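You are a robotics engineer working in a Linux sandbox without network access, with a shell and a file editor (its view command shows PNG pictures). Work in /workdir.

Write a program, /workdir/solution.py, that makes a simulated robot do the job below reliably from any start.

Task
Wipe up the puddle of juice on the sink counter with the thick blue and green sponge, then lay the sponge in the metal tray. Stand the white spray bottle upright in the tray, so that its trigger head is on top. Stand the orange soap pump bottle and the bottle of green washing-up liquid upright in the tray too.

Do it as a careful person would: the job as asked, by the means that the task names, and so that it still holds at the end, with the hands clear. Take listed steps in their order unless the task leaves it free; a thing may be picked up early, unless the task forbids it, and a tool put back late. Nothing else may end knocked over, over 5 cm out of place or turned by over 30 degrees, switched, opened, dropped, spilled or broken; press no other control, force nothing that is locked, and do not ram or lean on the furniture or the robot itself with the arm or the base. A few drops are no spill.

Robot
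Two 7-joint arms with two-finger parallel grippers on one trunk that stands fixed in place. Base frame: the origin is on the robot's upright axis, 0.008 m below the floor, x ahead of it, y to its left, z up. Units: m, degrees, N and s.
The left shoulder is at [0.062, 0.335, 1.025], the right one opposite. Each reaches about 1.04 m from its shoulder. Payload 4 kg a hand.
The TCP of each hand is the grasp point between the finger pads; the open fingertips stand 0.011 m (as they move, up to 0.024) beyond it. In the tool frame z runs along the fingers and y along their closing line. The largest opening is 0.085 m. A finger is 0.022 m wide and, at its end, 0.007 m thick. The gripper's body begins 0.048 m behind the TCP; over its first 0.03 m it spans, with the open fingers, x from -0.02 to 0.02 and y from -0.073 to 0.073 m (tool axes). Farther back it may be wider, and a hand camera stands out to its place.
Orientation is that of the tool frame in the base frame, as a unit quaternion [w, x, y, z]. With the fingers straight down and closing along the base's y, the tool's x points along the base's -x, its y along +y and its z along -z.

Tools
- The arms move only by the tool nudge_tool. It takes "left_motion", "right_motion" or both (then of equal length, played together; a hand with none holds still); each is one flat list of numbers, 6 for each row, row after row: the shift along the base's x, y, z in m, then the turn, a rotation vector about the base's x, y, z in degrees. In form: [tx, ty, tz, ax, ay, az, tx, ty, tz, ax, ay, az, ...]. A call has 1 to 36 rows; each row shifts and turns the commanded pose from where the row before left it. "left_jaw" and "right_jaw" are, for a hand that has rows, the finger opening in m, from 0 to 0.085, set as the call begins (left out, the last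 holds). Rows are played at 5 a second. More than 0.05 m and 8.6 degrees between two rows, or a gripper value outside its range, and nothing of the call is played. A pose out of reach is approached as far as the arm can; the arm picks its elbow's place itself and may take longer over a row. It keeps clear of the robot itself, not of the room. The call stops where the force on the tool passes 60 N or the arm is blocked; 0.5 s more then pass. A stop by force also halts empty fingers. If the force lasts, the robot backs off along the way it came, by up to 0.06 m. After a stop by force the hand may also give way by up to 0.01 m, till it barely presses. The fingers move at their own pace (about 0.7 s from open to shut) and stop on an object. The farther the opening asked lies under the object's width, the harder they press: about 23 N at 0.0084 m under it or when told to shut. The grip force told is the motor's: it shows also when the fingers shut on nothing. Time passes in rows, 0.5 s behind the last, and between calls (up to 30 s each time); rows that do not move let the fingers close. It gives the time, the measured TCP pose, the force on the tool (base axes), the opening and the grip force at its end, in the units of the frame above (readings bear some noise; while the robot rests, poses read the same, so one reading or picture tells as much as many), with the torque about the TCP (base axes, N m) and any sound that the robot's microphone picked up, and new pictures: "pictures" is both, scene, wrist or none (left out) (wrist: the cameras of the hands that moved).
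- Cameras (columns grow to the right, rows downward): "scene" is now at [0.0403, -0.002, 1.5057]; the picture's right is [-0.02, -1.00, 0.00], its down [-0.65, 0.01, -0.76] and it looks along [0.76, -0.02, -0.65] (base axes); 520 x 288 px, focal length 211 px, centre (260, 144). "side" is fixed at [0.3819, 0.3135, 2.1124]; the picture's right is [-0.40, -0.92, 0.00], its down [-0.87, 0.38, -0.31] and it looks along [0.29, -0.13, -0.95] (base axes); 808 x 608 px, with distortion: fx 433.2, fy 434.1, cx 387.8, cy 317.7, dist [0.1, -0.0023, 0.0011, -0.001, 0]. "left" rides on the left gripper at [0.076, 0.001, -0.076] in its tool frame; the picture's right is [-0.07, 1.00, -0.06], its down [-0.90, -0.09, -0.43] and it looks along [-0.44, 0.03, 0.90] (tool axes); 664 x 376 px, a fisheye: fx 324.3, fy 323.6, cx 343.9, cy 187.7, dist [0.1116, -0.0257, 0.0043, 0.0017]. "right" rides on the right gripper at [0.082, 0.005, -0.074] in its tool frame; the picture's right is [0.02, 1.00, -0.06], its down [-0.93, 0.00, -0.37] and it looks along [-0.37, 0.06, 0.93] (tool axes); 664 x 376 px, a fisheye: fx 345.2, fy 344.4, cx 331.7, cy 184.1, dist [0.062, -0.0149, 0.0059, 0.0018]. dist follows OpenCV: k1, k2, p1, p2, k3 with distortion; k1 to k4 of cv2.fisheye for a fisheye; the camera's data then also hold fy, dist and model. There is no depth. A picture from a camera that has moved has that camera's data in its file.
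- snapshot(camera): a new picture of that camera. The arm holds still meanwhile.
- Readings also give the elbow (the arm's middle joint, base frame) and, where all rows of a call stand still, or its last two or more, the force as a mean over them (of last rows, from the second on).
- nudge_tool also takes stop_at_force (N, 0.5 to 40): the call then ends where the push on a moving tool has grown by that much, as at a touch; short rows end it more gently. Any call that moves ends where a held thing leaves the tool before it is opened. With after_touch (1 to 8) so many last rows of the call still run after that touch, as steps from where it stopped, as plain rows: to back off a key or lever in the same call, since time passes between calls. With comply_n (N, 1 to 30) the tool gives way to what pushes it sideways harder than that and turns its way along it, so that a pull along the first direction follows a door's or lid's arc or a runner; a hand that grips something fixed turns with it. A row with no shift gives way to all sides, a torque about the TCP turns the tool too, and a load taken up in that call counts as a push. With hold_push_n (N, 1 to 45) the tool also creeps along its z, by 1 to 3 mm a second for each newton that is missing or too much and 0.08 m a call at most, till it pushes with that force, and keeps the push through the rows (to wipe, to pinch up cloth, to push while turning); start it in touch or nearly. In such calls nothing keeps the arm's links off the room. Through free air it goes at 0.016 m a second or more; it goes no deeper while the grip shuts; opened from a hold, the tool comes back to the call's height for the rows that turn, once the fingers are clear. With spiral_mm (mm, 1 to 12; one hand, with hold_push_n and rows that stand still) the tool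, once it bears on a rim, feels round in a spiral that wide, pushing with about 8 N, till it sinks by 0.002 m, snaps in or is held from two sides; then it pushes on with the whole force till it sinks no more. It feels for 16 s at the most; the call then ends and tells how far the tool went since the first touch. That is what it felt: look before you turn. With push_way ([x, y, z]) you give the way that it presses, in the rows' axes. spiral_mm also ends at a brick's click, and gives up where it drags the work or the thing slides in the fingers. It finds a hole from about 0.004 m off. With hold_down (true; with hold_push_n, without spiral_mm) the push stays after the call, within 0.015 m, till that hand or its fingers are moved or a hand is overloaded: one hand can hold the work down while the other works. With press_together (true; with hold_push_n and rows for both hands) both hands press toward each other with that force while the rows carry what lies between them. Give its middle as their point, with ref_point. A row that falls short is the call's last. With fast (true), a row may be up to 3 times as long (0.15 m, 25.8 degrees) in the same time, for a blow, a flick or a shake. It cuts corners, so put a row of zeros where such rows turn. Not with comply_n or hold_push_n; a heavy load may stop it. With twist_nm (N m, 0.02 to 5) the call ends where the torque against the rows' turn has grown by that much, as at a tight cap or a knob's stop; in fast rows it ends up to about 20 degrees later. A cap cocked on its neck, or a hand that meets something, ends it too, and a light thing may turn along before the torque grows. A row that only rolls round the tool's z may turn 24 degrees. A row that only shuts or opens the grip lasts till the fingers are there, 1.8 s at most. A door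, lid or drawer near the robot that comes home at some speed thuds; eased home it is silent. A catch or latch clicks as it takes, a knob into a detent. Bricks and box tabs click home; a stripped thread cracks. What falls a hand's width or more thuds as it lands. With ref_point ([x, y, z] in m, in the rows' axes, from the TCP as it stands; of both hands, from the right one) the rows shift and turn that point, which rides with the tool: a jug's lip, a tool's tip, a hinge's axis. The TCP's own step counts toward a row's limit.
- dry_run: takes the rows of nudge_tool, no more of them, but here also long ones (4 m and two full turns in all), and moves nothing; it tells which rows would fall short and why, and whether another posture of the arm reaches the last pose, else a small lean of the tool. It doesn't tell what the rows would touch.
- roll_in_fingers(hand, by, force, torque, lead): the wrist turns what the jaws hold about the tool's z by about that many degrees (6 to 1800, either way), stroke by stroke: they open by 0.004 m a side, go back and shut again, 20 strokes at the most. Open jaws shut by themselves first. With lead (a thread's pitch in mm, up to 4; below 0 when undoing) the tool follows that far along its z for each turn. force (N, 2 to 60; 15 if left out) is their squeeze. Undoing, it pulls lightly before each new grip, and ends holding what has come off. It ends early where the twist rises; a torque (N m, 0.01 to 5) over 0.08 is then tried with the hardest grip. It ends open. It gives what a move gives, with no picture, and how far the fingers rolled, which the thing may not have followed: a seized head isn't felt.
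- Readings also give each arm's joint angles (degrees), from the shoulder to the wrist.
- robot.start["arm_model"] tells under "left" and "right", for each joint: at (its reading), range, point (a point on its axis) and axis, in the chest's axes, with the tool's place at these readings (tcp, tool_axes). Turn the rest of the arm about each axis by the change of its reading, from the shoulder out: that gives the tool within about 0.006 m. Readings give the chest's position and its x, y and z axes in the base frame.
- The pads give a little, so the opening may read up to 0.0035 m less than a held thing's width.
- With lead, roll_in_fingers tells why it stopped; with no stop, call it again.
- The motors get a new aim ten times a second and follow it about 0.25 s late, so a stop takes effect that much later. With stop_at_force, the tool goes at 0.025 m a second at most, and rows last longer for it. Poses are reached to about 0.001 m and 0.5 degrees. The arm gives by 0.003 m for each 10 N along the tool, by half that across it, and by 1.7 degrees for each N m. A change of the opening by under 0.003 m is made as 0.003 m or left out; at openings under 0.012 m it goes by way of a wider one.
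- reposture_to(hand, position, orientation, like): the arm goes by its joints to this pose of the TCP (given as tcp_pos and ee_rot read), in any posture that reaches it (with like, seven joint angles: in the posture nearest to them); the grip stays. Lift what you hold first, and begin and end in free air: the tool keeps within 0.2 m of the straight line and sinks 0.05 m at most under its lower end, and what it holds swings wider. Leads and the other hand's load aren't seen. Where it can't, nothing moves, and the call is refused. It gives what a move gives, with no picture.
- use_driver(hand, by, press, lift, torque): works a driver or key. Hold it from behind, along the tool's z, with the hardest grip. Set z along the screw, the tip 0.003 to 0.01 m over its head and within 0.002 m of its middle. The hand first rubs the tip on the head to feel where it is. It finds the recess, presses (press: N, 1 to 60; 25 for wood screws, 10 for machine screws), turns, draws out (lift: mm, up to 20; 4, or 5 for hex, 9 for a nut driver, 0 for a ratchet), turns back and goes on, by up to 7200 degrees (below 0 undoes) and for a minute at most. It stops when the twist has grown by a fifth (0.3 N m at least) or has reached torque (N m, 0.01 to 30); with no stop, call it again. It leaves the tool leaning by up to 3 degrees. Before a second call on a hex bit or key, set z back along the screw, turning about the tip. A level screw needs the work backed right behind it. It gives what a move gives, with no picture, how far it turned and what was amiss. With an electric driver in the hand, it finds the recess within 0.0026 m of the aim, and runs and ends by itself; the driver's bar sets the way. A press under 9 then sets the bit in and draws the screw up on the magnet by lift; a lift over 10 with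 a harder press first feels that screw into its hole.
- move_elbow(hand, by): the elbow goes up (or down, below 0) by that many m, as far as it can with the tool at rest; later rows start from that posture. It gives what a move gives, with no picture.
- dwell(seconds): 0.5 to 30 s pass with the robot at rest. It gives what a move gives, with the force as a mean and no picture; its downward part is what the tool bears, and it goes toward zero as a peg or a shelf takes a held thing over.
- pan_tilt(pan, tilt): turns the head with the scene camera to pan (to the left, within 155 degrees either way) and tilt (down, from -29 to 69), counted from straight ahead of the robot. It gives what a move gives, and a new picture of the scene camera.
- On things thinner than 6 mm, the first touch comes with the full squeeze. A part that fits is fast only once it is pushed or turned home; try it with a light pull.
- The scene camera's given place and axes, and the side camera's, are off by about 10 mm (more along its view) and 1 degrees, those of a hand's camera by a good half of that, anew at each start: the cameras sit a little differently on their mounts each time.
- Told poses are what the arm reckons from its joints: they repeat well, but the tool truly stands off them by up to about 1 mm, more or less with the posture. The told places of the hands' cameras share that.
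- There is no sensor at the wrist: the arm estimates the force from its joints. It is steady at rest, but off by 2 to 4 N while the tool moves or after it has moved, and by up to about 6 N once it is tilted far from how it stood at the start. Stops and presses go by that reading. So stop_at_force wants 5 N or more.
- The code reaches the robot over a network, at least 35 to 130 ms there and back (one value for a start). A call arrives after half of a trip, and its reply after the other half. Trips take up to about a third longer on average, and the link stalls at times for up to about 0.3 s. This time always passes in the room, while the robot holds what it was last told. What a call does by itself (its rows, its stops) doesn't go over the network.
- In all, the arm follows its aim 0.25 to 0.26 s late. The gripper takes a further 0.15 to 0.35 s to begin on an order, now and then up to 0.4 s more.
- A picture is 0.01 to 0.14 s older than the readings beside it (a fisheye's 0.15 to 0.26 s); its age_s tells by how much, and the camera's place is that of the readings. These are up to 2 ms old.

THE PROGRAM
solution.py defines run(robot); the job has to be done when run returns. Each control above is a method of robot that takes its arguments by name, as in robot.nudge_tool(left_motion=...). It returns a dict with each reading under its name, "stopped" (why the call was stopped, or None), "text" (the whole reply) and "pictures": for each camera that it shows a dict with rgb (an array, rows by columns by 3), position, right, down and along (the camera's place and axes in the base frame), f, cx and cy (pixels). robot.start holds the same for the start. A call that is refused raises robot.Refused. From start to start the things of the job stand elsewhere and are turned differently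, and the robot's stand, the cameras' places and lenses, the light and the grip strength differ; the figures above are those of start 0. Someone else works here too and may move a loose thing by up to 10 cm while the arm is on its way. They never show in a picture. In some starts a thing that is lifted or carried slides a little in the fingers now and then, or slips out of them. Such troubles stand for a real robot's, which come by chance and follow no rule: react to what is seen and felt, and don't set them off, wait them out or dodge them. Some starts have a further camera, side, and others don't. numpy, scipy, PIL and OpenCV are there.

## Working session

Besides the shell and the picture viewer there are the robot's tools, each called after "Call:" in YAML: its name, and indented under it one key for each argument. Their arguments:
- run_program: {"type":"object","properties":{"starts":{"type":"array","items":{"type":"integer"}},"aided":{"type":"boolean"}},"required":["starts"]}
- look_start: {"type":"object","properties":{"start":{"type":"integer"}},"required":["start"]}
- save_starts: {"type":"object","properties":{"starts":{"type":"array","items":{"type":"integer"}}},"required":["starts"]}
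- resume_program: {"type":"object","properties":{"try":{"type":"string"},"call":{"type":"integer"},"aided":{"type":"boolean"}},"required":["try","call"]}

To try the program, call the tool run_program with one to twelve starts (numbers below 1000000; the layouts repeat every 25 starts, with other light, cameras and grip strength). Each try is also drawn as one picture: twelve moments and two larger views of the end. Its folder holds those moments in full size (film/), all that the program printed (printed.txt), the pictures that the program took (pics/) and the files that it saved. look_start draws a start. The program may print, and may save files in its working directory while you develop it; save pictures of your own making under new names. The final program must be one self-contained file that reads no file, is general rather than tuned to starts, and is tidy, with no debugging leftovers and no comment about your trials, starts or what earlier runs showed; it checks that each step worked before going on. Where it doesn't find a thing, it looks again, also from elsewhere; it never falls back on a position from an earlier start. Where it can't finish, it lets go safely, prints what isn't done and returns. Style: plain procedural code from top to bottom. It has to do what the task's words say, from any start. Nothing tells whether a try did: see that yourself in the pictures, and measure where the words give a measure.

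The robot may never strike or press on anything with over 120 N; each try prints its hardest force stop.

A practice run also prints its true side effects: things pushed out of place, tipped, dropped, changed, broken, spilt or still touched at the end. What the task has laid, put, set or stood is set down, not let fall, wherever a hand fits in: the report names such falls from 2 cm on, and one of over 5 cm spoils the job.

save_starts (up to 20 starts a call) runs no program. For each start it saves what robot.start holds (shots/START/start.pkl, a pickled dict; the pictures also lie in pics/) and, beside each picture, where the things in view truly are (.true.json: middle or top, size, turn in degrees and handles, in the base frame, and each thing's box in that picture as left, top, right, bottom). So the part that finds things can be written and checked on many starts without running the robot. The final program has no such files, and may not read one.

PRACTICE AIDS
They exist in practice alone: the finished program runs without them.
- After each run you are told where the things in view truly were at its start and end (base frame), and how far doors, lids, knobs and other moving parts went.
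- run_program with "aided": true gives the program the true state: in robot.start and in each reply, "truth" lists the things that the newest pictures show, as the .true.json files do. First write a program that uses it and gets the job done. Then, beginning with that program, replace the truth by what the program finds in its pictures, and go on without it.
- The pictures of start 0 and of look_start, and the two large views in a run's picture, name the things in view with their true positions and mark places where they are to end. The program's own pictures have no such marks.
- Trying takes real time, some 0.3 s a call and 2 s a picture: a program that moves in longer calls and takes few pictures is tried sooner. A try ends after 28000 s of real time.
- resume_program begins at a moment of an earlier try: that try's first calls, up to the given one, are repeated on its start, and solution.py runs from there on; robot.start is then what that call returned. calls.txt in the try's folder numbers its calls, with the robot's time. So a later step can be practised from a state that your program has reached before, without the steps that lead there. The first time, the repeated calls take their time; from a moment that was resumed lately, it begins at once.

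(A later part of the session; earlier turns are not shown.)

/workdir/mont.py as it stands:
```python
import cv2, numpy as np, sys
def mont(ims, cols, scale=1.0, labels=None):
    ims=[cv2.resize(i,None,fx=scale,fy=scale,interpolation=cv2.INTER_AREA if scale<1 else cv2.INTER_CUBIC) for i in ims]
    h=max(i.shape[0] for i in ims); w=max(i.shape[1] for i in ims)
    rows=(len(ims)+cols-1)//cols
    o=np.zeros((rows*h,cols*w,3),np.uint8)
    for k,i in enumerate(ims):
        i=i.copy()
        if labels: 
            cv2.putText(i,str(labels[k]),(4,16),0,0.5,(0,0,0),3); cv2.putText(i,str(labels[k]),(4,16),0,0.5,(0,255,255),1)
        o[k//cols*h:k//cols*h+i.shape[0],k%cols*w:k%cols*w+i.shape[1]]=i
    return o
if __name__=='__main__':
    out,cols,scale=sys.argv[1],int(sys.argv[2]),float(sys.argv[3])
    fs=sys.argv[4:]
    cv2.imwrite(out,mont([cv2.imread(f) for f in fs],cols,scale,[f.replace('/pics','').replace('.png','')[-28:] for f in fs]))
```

View /workdir/v/side_a.png

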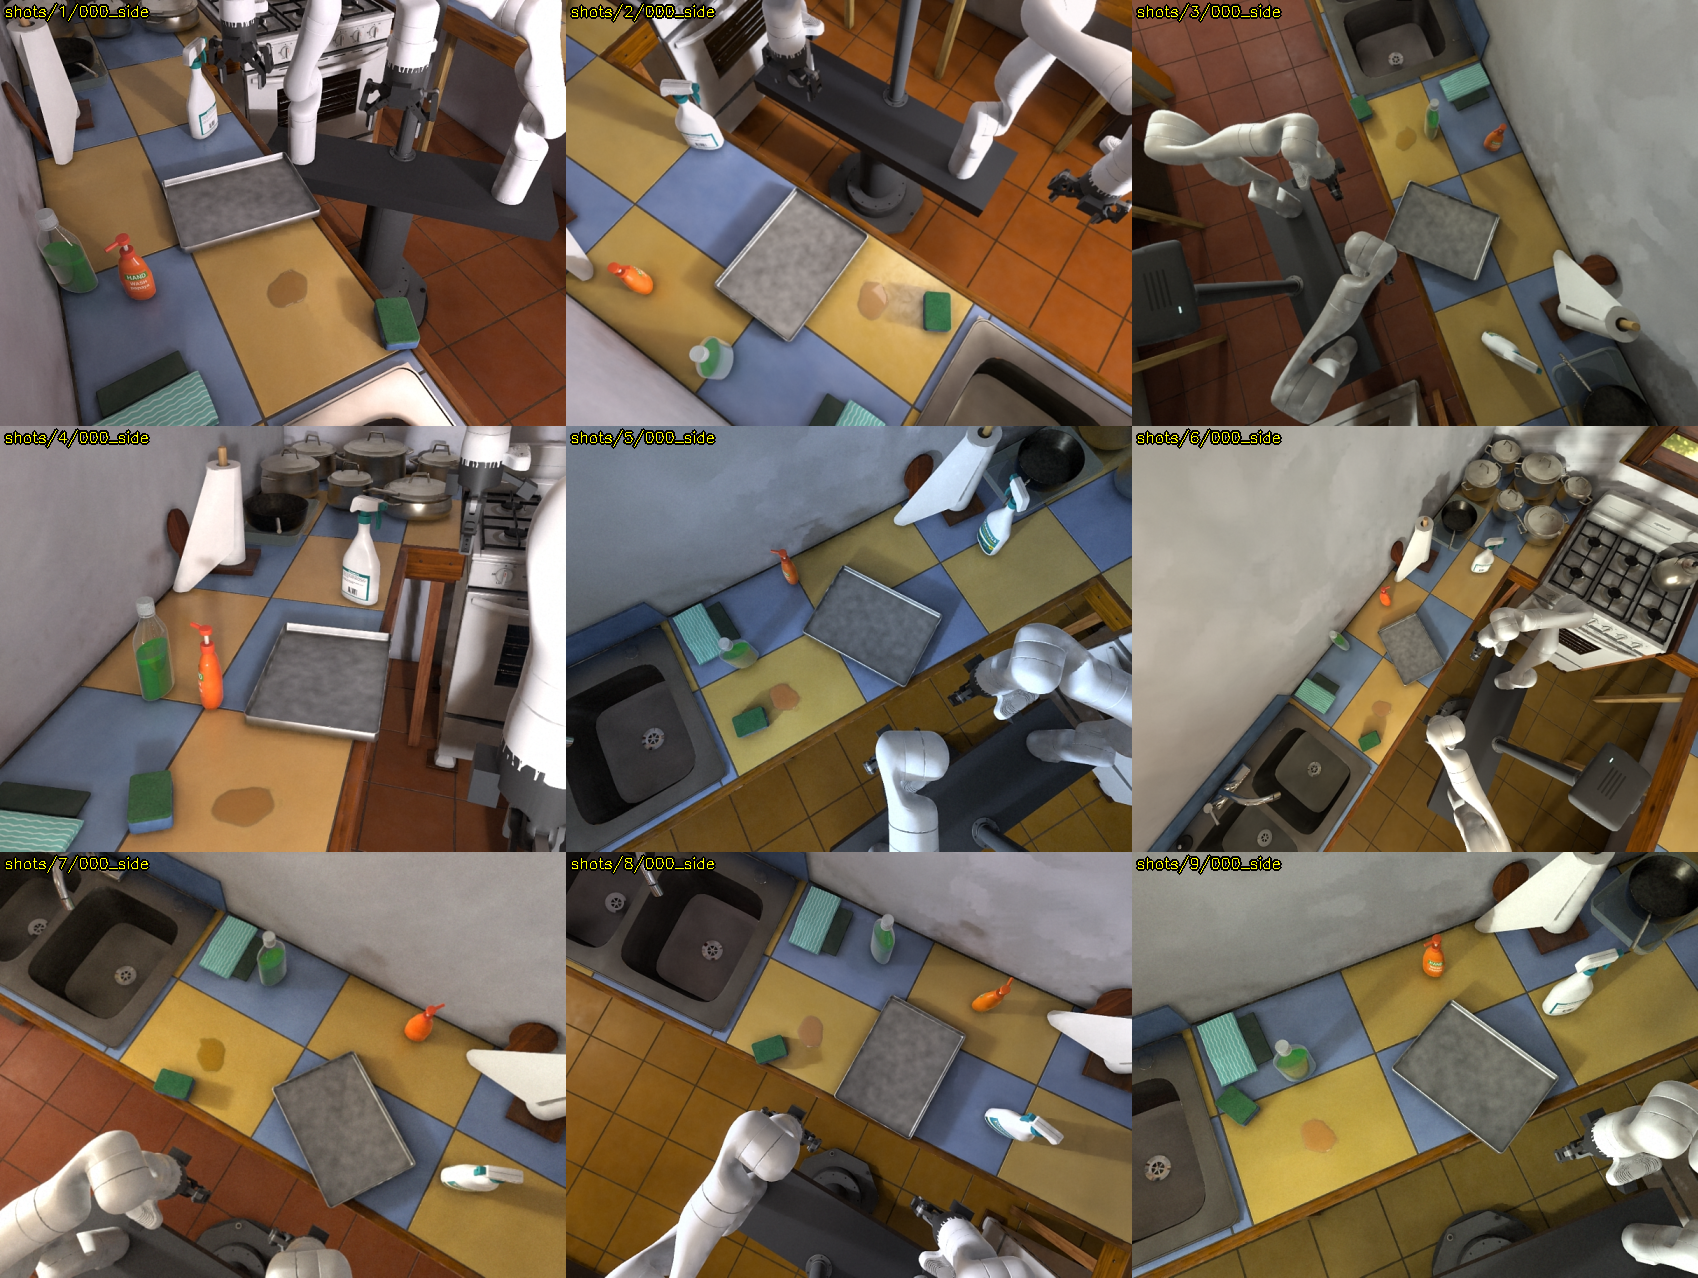

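View /workdir/v/side_b.png

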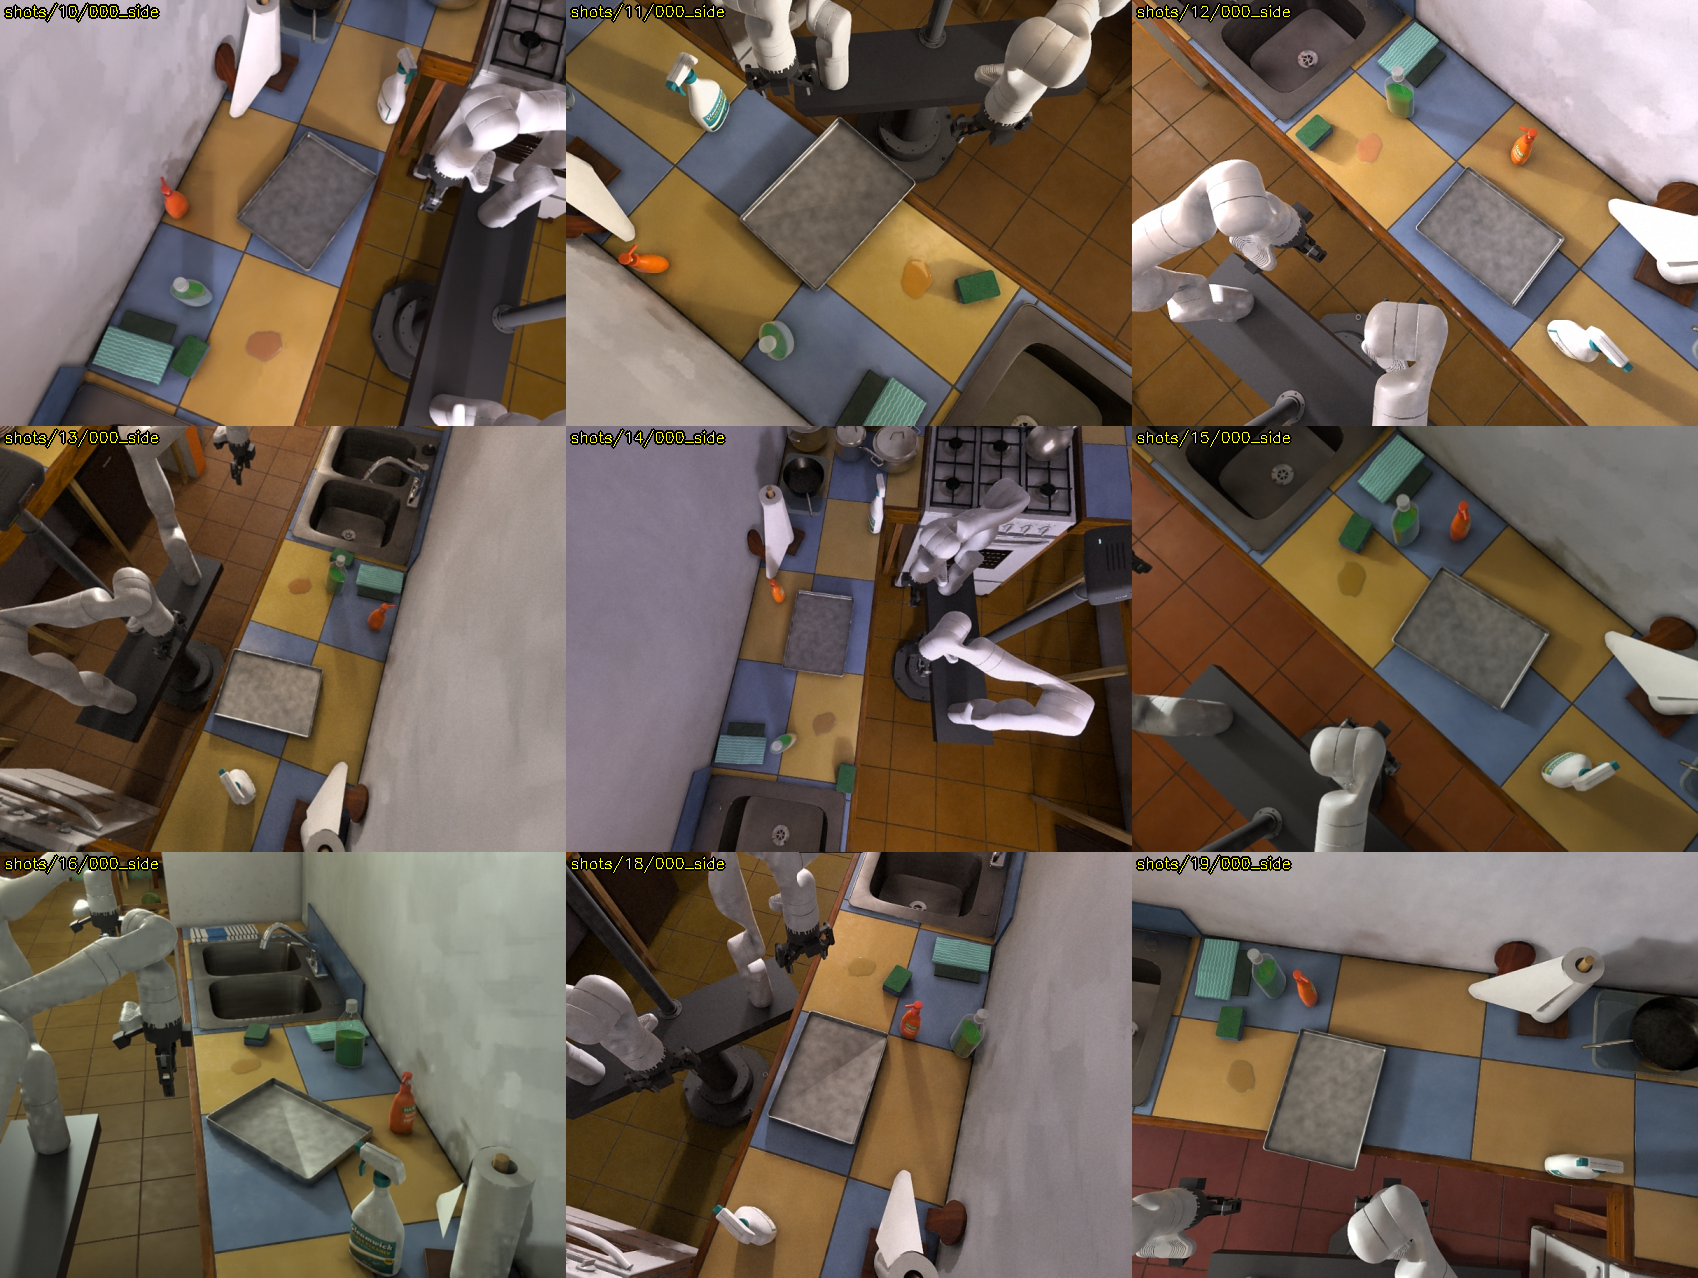

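View /workdir/v/scene_a.png

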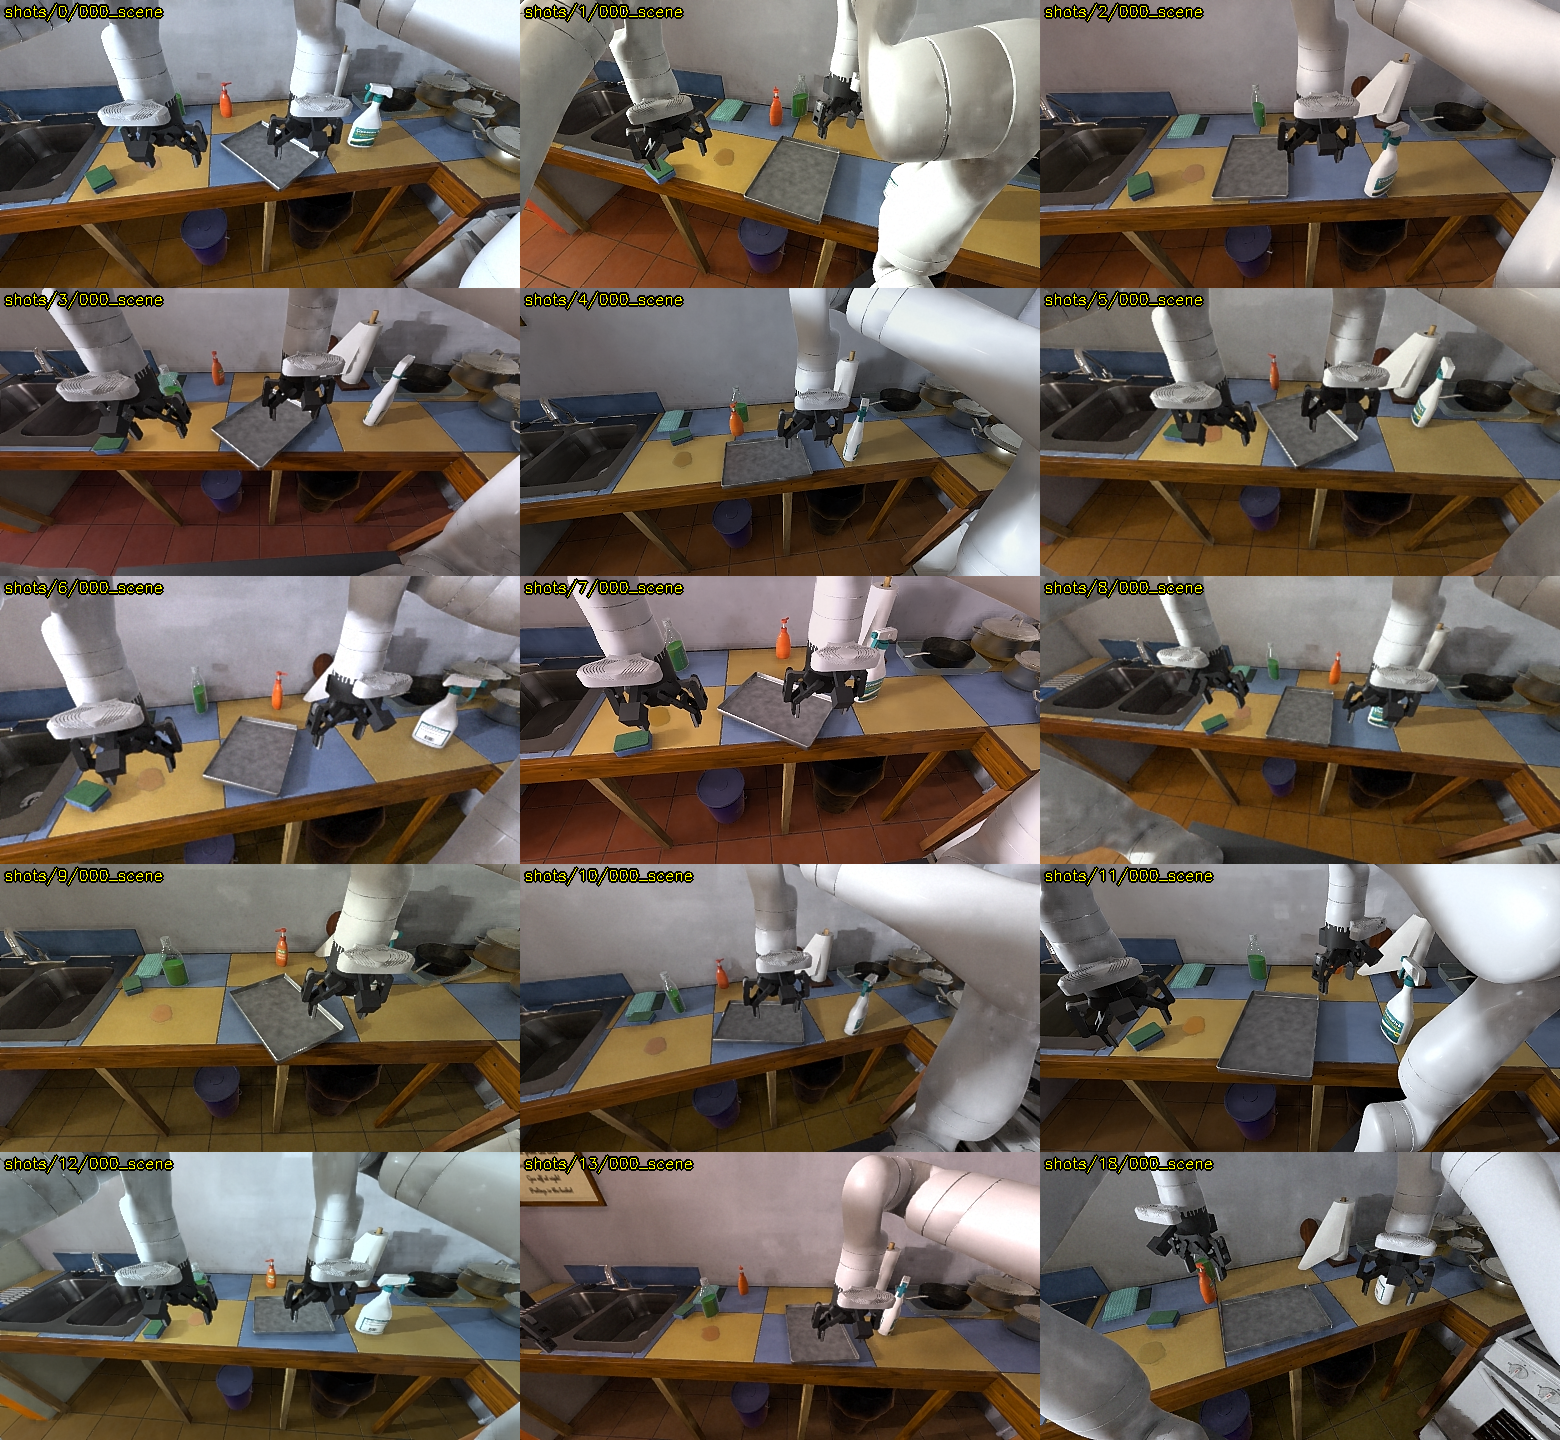

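```bash
cd /workdir && cat > solution.py <<'E'
import numpy as np, pickle, time, os
from scipy.spatial.transform import Rotation as Rot

def rot_of(q): return Rot.from_quat([q[1],q[2],q[3],q[0]]).as_matrix()
def quat_of(R):
    q=Rot.from_matrix(R).as_quat(); return [float(q[3]),float(q[0]),float(q[1]),float(q[2])]
def tool(head,pitch,roll=0):
    h,p=np.radians([head,pitch])
    z=np.array([np.cos(h)*np.cos(p),np.sin(h)*np.cos(p),-np.sin(p)])
    y=np.array([np.sin(h),-np.cos(h),0]); x=np.cross(y,z)
    return np.c_[x,y,z]@Rot.from_euler('z',roll,degrees=True).as_matrix()
S={}
def move(robot,hand,p,R,**kw):
    r=S['r']; p0=np.array(r[hand+'_tcp_pos']); R0=rot_of(r[hand+'_ee_rot'])
    d=np.array(p)-p0; w=Rot.from_matrix(R@R0.T).as_rotvec(degrees=True)
    n=int(max(np.linalg.norm(d)/0.045,np.linalg.norm(w)/8,0))+1
    t=time.time()
    r=robot.nudge_tool(**{hand+'_motion':[float(v) for v in np.tile(np.r_[d,w]/n,n)]},**kw)
    S['r']=r
    print(hand,np.round(p,3),'->',r[hand+'_tcp_pos'],r[hand+'_joint angles'],r[hand+'_elbow'],r[hand+'_force'],r['stopped'],round(time.time()-t,1))
    return r
def run(robot):
    S['r']=robot.start
    print(os.getcwd(), os.listdir('.'), [m for m in dir(robot) if not m.startswith('_')])
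    r=robot.reposture_to(hand='left',position=[0.4,0.45,1.4],orientation=quat_of(tool(0,45)),like=[0,0,0,60,0,70,0]); print(r['text']); print(list(r))
    r=robot.reposture_to(hand='right',position=[0.4,-0.45,1.4],orientation=quat_of(tool(0,45)),like=[0,0,0,60,0,70,0]); print(r['text'])
    S['r']=r
    for pan,tilt in[(0,35),(45,10),(-45,10),(-110,20),(110,20)]:
        r=robot.pan_tilt(pan=pan,tilt=tilt)
    r=robot.pan_tilt(pan=0,tilt=38)
    r=robot.snapshot(camera='left'); print(r['text'],list(r))
    robot.snapshot(camera='right')
    r=robot.dry_run(left_motion=[0.3,0,0,0,0,0, 0.3,0,0,0,0,0,0.3,0,0,0,0,0]); print(r)
    # close-ups
    def look(hand,target,head,pitch,dist):
        R=tool(head,pitch); a=R@np.array([-0.41,0,0.91]); c=np.array(target)-a*dist
        move(robot,hand,c-R@np.array([0.078,0,-0.075]),R,pictures='wrist')
    sp=[0.71,-0.466,1.09]
    look('right',sp,0,20,0.36)
    look('right',sp,-6,0,0.30)
    look('right',[0.71,-0.466,1.14],-6,-10,0.20)
    look('right',sp,-6,10,0.30)
    look('right',sp,-50,10,0.30)
    look('right',sp,-96,10,0.30)
    look('right',[0.71,-0.466,1.14],-96,10,0.21)
    look('right',[0.71,-0.466,1.14],-96,50,0.26)
    move(robot,'right',[0.4,-0.45,1.4],tool(0,45))
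    wl=[0.966,0.368,1.04]
    look('left',wl,0,20,0.36)
    look('left',wl,0,0,0.24)
    look('left',wl,-42,0,0.24)
    look('left',wl,0,0,0.24)
    look('left',wl,48,0,0.24)
    so=[0.942,0.123,1.02]
    look('left',so,-30,10,0.3)
    look('left',so,-30,0,0.2)
    look('left',so,10,0,0.2)
    look('left',so,-15,25,0.22)
    move(robot,'left',[0.6,0.35,1.25],tool(0,45))
    look('left',[0.6,0.37,0.93],0,60,0.35)
    look('left',[0.519,0.515,0.94],45,60,0.22)
    look('left',[0.519,0.515,0.94],45,30,0.22)
E
```

```text
(no output)
```

Call:
run_program:
  starts: [0]
  aided: true

```text
start 0: the program ran to its end; ended at 81 s after 33 calls; force stops 0; side effects: sponge was laid on the spill, not wiped over it; picture: runs/002_start0/film.png
truly, at the start (base frame, m): sponge middle [0.519, 0.515, 0.944]; baking tray middle [0.66, -0.072, 0.94], turned -138.0 degrees; spray bottle middle [0.71, -0.466, 1.062], turned -96.0 degrees; hand soap bottle middle [0.942, 0.123, 0.997], turned 60.0 degrees; washing-up liquid bottle middle [0.966, 0.368, 1.029], turned -132.0 degrees
truly, at the end (base frame, m): sponge middle [0.519, 0.515, 0.944]; baking tray middle [0.66, -0.072, 0.94], turned -138.0 degrees; spray bottle middle [0.71, -0.466, 1.062], turned -96.0 degrees; hand soap bottle middle [0.942, 0.123, 0.997], turned 60.0 degrees; washing-up liquid bottle middle [0.966, 0.368, 1.029], turned -132.0 degrees; spray bottle trigger middle [0.713, -0.429, 1.153], turned to -0.0 degrees (shut 0.0, open 20.0)
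truly, parts that move: spray bottle trigger turns from 0 (shut) to 20 (open) degrees: -0 at the start, -0 to -0 on the way, -0 at the end; hanging paper towel turns from 0 (shut) to 50 (open) degrees: -0 at the start, -0 to -0 on the way, -0 at the end; hand soap pump slides from 0 (shut) to 12 (open) mm: -0 at the start, -0 to -0 on the way, -0 at the end
0.8, -9.2, 8.4, -87.2, -116.7, 96.8] [0.4108, -0.1451, 1.1641] [1.6, 2.0, 0.3] None 4.7
right [ 0.722 -0.354  1.168] -> [0.7003, -0.2966, 1.1682] [28.2, 73.3, -8.3, 2.8, -86.3, -116.7, 100.2] [0.417, -0.1439, 1.1462] [2.3, 2.6, 0.4] None 2.6
right [ 0.719 -0.384  1.282] -> [0.6994, -0.2998, 1.1717] [27.9, 72.5, -8.8, 3.1, -86.7, -116.7, 100.3] [0.4171, -0.1472, 1.152] [1.5, 1.4, 1.0] None 2.5
right [ 0.4  -0.45  1.4 ] -> [0.4009, -0.4495, 1.3994] [56.8, -27.4, 35.0, 67.3, -151.6, -89.3, 173.0] [-0.0391, -0.493, 1.4001] [2.7, -0.1, 0.3] None 8.2
left [0.752 0.368 1.192] -> [0.753, 0.368, 1.1924] [-28.7, 19.2, -31.3, 97.3, -49.7, -6.3, 58.4] [0.176, 0.3998, 1.4229] [-0.8, -0.5, -0.4] None 5.8
left [0.823 0.368 1.06 ] -> [0.8226, 0.3682, 1.0607] [-36.7, 58.3, -53.1, 103.6, 1.5, -56.8, 41.7] [0.3399, 0.5489, 1.2501] [-0.1, 0.6, 0.1] None 3.9
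left [0.859 0.464 1.06 ] -> [0.8592, 0.4641, 1.0602] [-47.7, 98.3, -119.2, 49.7, 41.1, 48.2, 68.4] [0.3299, 0.6481, 0.9688] [0.7, -0.3, 0.4] None 5.9
left [0.823 0.368 1.06 ] -> [0.8227, 0.3684, 1.0597] [-37.4, 59.2, -54.5, 103.6, 1.5, -56.7, 43.5] [0.34, 0.554, 1.2449] [-0.4, 1.3, -1.0] None 5.5
left [0.87  0.261 1.06 ] -> [0.8697, 0.262, 1.0607] [11.7, 74.6, -49.5, 46.4, -41.7, -94.6, 74.5] [0.4581, 0.2549, 1.141] [1.6, 0.4, 0.2] None 4.2
left [0.78  0.217 1.099] -> [0.7797, 0.2158, 1.0983] [-44.3, 59.7, -75.0, 99.3, -5.7, -17.3, 62.8] [0.3099, 0.589, 1.242] [1.4, 1.6, -1.1] None 5.7
left [0.849 0.176 1.024] -> [0.8497, 0.1763, 1.0246] [-35.2, 84.9, -80.4, 89.3, 16.3, -25.2, 66.4] [0.3961, 0.58, 1.0678] [-0.3, 0.0, 0.3] None 2.9
left [0.837 0.104 1.024] -> [0.8363, 0.1047, 1.0234] [-0.9, 78.8, -70.5, 83.2, -13.5, -88.3, 72.7] [0.4711, 0.3458, 1.1117] [0.5, -1.6, 0.5] None 5.3
left [0.837 0.151 1.084] -> [0.8372, 0.1516, 1.0837] [-23.5, 63.2, -83.8, 82.7, -60.1, -46.6, 112.4] [0.3981, 0.4887, 1.2201] [-0.3, 0.9, -0.5] None 4.0
left [0.6  0.35 1.25] -> [0.6007, 0.3493, 1.2504] [-58.8, 39.9, -115.2, 83.1, -109.9, -78.7, 136.4] [0.185, 0.5649, 1.3511] [-1.2, -0.5, -1.3] None 5.2
left [0.535 0.37  1.174] -> [0.5339, 0.3705, 1.174] [-62.8, 43.0, -116.2, 88.2, -119.0, -86.9, 137.1] [0.176, 0.588, 1.3361] [0.5, 0.2, -0.1] None 3.1
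left [0.482 0.478 1.055] -> [0.4823, 0.479, 1.0547] [-70.4, 36.2, -99.3, 107.9, -113.4, -78.5, 91.9] [0.1298, 0.5628, 1.368] [-0.2, -2.0, -0.5] None 4.0
left [0.447 0.443 1.013] -> [0.4479, 0.4421, 1.0129] [-35.7, 22.3, -70.8, 141.1, -86.4, -76.9, 35.9] [0.18, 0.428, 1.4159] [-0.4, -0.3, 1.0] None 4.0
```

```bash
cd /workdir && cut -c1-900 runs/002_start0/printed.txt | head -70; ls runs/002_start0 runs/002_start0/pics | grep -v json | tr '\n' ' '; head -5 runs/002_start0/calls.txt | cut -c1-300
python3 mont.py v/a.png 3 1 runs/002_start0/pics/*_scene.png
```

```text
/workdir/runs/002_start0 ['.link', 'solution.py', 'printed.txt', 'pics'] ['Refused', 'start']
clock: 7.0
left_tcp_pos: [0.3998, 0.4498, 1.4001]
left_ee_rot: [-0.002, 0.924, -0.003, 0.383]
left_force: [-0.3, -1.0, -1.8]
left_moment: [0.27, -0.36, 0.34]
left_width: 0.0853
left_grip_force: 0.0
left_joint angles: [-4.8, -14.3, 22.1, 67.1, -14.3, 85.4, 24.5]
left_elbow: [-0.042, 0.327, 1.433]
right_tcp_pos: [0.3605, -0.1074, 1.1968]
right_ee_rot: [0.001, 0.001, 1.0, 0.001]
right_force: [0.1, 0.0, 0.2]
right_moment: [0.01, -0.08, -0.01]
right_width: 0.0853
right_grip_force: 0.1
right_joint angles: [34.4, 9.1, -2.4, 68.7, 0.4, 102.1, 143.2]
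right_elbow: [0.1181, -0.297, 1.44]
chest position: [-0.0, -0.0, 1.0248]
chest axes: [[1.0, 0.0, 0.0], [0.0, 1.0, 0.0], [0.0, 0.0, 1.0]]
head pan, tilt: [-1.2, 40.4]
['stopped', 'text', 'clock', 'left_tcp_pos', 'left_ee_rot', 'left_force', 'left_moment', 'left_width', 'left_grip_force', 'left_joint angles', 'left_elbow', 'right_tcp_pos', 'right_ee_rot', 'right_force', 'right_moment', 'right_width', 'right_grip_force', 'right_joint angles', 'right_elbow', 'chest position', 'chest axes', 'head pan, tilt', 'truth', 'pictures']
clock: 13.8
left_tcp_pos: [0.3998, 0.4501, 1.4]
left_ee_rot: [0.002, 0.924, -0.001, 0.383]
left_force: [-0.9, 0.7, 0.6]
left_moment: [0.22, -0.2, 0.23]
left_width: 0.0853
left_grip_force: 0.0
left_joint angles: [-4.8, -14.2, 22.6, 67.0, -14.8, 85.6, 24.5]
left_elbow: [-0.0408, 0.327, 1.4329]
right_tcp_pos: [0.4001, -0.4504, 1.4005]
right_ee_rot: [-0.002, 0.924, 0.0, 0.382]
right_force: [3.5, 0.1, 0.5]
right_moment: [-0.09, 0.56, -0.23]
right_width: 0.0853
right_grip_force: 0.0
right_joint angles: [-1.4, -14.4, 24.3, 66.7, -13.2, 85.7, 23.3]
right_elbow: [-0.0418, -0.3328, 1.4332]
chest position: [-0.0, -0.0, 1.0248]
chest axes: [[1.0, 0.0, 0.0], [0.0, 1.0, 0.0], [0.0, 0.0, 1.0]]
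head pan, tilt: [-1.2, 40.4]
taken ['stopped', 'text', 'taken', 'truth', 'pictures']
{'stopped': None, 'text': 'left hand would fall short: row 2, 3 (row 2: joint 4 at its end (1 is at the shoulder); short by 0.301 m and 0.0 degrees; no clear posture reaches the last pose from here)', 'left hand would fall short': 'row 2, 3 (row 2: joint 4 at its end (1 is at the shoulder); short by 0.301 m and 0.0 degrees; no clear posture reaches the last pose from here)', 'truth': [{'name': 'sponge', 'centre': [0.519, 0.515, 0.944], 'corners': [[0.508, 0.462, 0.931], [0.572, 0.525, 0.931], [0.531, 0.568, 0.931], [0.466, 0.505, 0.944]], 'top_z': 0.959}, {'name': 'baking tray', 'centre': [0.66, -0.072, 0.94], 'size': [0.337, 0.243, 0.023], 'yaw': -138.0, 'tilt': 0, 'foot_top_z': [0.928, 0.952]}, {'name': 'spray bottle', 'centre': [0.71, -0.466, 1.062], 'size': [0.111, 0.058, 0.27], 'yaw': -96.0, 'tilt': 0, 'foot_top_z': [0.928, 1.197]}, {'name': 'hand soap bottle', 'centre': [0.942, 0.1
right [ 0.496 -0.466  1.242] -> [0.4961, -0.4654, 1.242] [19.5, -23.7, 40.2, 121.1, -44.2, 16.3, 64.1] [-0.0941, -0.392, 1.4121] [3.9, 0.5, 0.7] None 4.3
right [ 0.513 -0.445  1.135] -> [0.5083, -0.4519, 1.1699] [79.9, -55.5, 57.8, 145.1, -43.7, -53.7, 79.9] [0.008, -0.6699, 1.2679] [3.3, 0.9, 1.4] None 4.6
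right [ 0.605 -0.455  1.125] -> [0.6042, -0.4551, 1.1256] [-44.1, 35.8, -30.8, 140.7, 14.3, -88.4, 15.0] [0.2301, -0.504, 1.368] [3.4, 1.8, 0.9] None 12.0
right [ 0.524 -0.446  1.169] -> [0.524, -0.4475, 1.1688] [-48.4, -5.3, -17.7, 139.9, 39.1, -41.8, -28.2] [0.0292, -0.3028, 1.4438] [5.0, 1.4, 0.4] None 3.6
right [ 0.59  -0.323  1.169] -> [0.5885, -0.3213, 1.1689] [3.1, 31.0, -48.2, 103.3, -83.9, -102.8, 53.5] [0.2731, -0.326, 1.3879] [3.5, 2.5, -0.1] None 7.0
right [ 0.73  -0.28   1.169] -> [0.6988, -0.2895, 1.1697] [28.6, 70.8, -9.2, 8.4, -87.2, -116.7, 96.8] [0.4108, -0.1451, 1.1641] [1.6, 2.0, 0.3] None 4.7
right [ 0.722 -0.354  1.168] -> [0.7003, -0.2966, 1.1682] [28.2, 73.3, -8.3, 2.8, -86.3, -116.7, 100.2] [0.417, -0.1439, 1.1462] [2.3, 2.6, 0.4] None 2.6
right [ 0.719 -0.384  1.282] -> [0.6994, -0.2998, 1.1717] [27.9, 72.5, -8.8, 3.1, -86.7, -116.7, 100.3] [0.4171, -0.1472, 1.152] [1.5, 1.4, 1.0] None 2.5
right [ 0.4  -0.45  1.4 ] -> [0.4009, -0.4495, 1.3994] [56.8, -27.4, 35.0, 67.3, -151.6, -89.3, 173.0] [-0.0391, -0.493, 1.4001] [2.7, -0.1, 0.3] None 8.2
left [0.752 0.368 1.192] -> [0.753, 0.368, 1.1924] [-28.7, 19.2, -31.3, 97.3, -49.7, -6.3, 58.4] [0.176, 0.3998, 1.4229] [-0.8, -0.5, -0.4] None 5.8
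left [0.823 0.368 1.06 ] -> [0.8226, 0.3682, 1.0607] [-36.7, 58.3, -53.1, 103.6, 1.5, -56.8, 41.7] [0.3399, 0.5489, 1.2501] [-0.1, 0.6, 0.1] None 3.9
left [0.859 0.464 1.06 ] -> [0.8592, 0.4641, 1.0602] [-47.7, 98.3, -119.2, 49.7, 41.1, 48.2, 68.4] [0.3299, 0.6481, 0.9688] [0.7, -0.3, 0.4] None 5.9
left [0.823 0.368 1.06 ] -> [0.8227, 0.3684, 1.0597] [-37.4, 59.2, -54.5, 103.6, 1.5, -56.7, 43.5] [0.34, 0.554, 1.2449] [-0.4, 1.3, -1.0] None 5.5
left [0.87  0.261 1.06 ] -> [0.8697, 0.262, 1.0607] [11.7, 74.6, -49.5, 46.4, -41.7, -94.6, 74.5] [0.4581, 0.2549, 1.141] [1.6, 0.4, 0.2] None 4.2
left [0.78  0.217 1.099] -> [0.7797, 0.2158, 1.0983] [-44.3, 59.7, -75.0, 99.3, -5.7, -17.3, 62.8] [0.3099, 0.589, 1.242] [1.4, 1.6, -1.1] None 5.7
left [0.849 0.176 1.024] -> [0.8497, 0.1763, 1.0246] [-35.2, 84.9, -80.4, 89.3, 16.3, -25.2, 66.4] [0.3961, 0.58, 1.0678] [-0.3, 0.0, 0.3] None 2.9
left [0.837 0.104 1.024] -> [0.8363, 0.1047, 1.0234] [-0.9, 78.8, -70.5, 83.2, -13.5, -88.3, 72.7] [0.4711, 0.3458, 1.1117] [0.5, -1.6, 0.5] None 5.3
left [0.837 0.151 1.084] -> [0.8372, 0.1516, 1.0837] [-23.5, 63.2, -83.8, 82.7, -60.1, -46.6, 112.4] [0.3981, 0.4887, 1.2201] [-0.3, 0.9, -0.5] None 4.0
left [0.6  0.35 1.25] -> [0.6007, 0.3493, 1.2504] [-58.8, 39.9, -115.2, 83.1, -109.9, -78.7, 136.4] [0.185, 0.5649, 1.3511] [-1.2, -0.5, -1.3] None 5.2
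left [0.535 0.37  1.174] -> [0.5339, 0.3705, 1.174] [-62.8, 43.0, -116.2, 88.2, -119.0, -86.9, 137.1] [0.176, 0.588, 1.3361] [0.5, 0.2, -0.1] None 3.1
left [0.482 0.478 1.055] -> [0.4823, 0.479, 1.0547] [-70.4, 36.2, -99.3, 107.9, -113.4, -78.5, 91.9] [0.1298, 0.5628, 1.368] [-0.2, -2.0, -0.5] None 4.0
left [0.447 0.443 1.013] -> [0.4479, 0.4421, 1.0129] [-35.7, 22.3, -70.8, 141.1, -86.4, -76.9, 35.9] [0.18, 0.428, 1.4159] [-0.4, -0.3, 1.0] None 4.0
runs/002_start0: calls.txt film film.png pics printed.txt solution.py  runs/002_start0/pics: 000_left.png 000_right.png 000_scene.png 000_side.png 005_scene.png 006_scene.png 007_scene.png 008_scene.png 009_scene.png 010_scene.png 011_left.png 012_right.png 014_right.png 015_right.png 016_right.png 018_right.png 019_right.png 021_right.png 022_right.png 023_right.png 026_left.png 027_left.png 028_left.png 030_left.png 031_left.png 032_left.png 034_left.png 035_left.png 036_left.png 039_left.png 040_left.png 042_left.png 1 7.0 s reposture_to
2 13.8 s reposture_to
3 14.9 s pan_tilt
4 16.6 s pan_tilt
5 18.7 s pan_tilt
```

View /workdir/v/a.png

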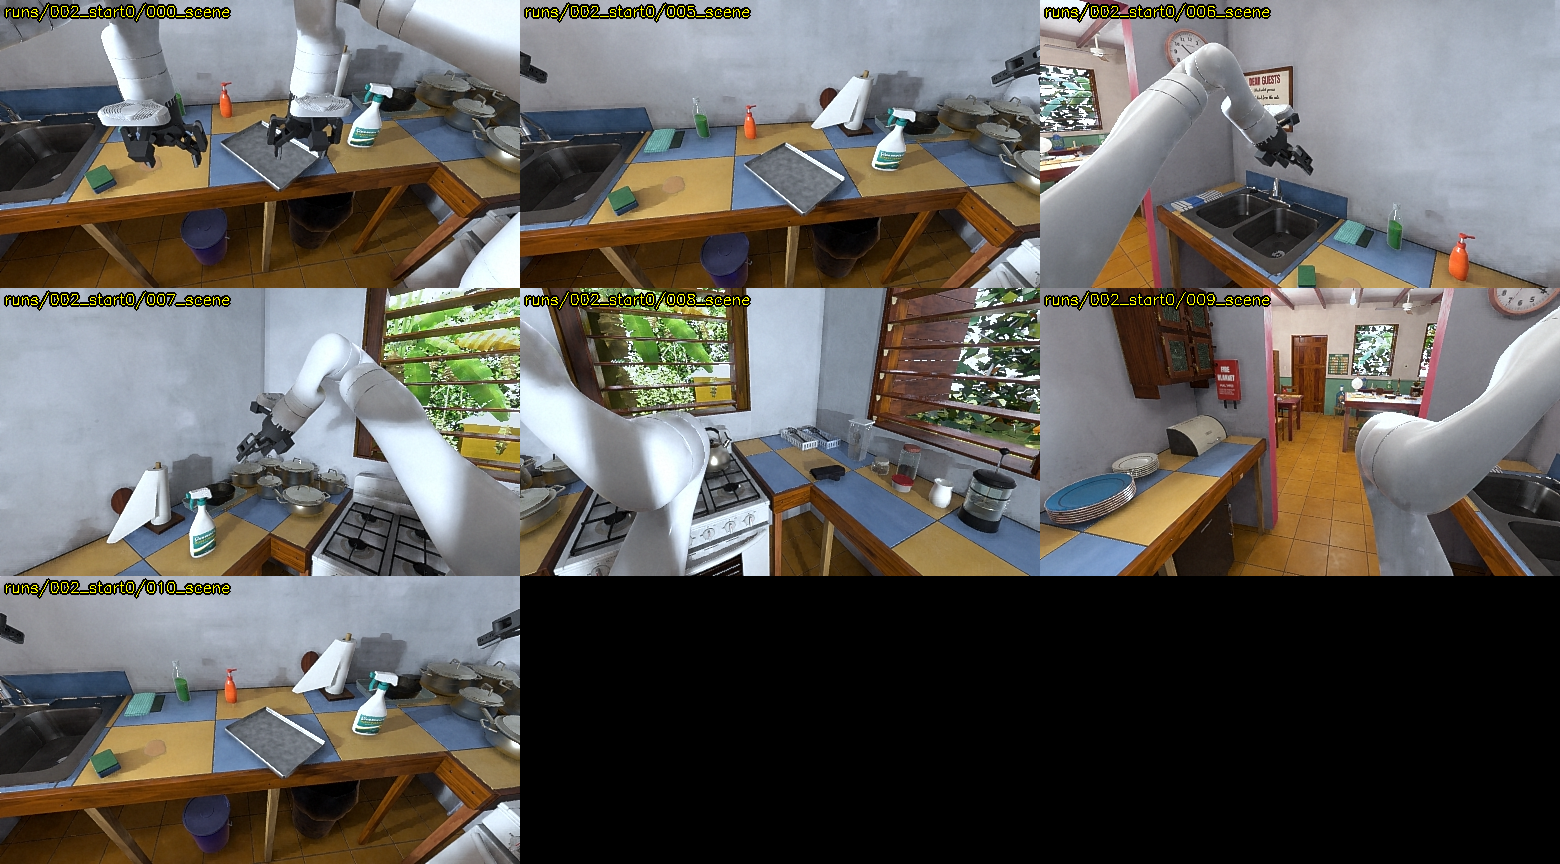

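```bash
cd /workdir && P=runs/002_start0/pics; python3 mont.py v/a.png 2 1.2 $P/012_right.png $P/014_right.png $P/015_right.png $P/016_right.png $P/019_right.png $P/021_right.png
python3 mont.py v/b.png 3 1 $P/011_left.png $P/026_left.png $P/027_left.png $P/028_left.png $P/031_left.png $P/034_left.png $P/035_left.png $P/036_left.png $P/039_left.png $P/040_left.png $P/042_left.png
```

```text
(no output)
```

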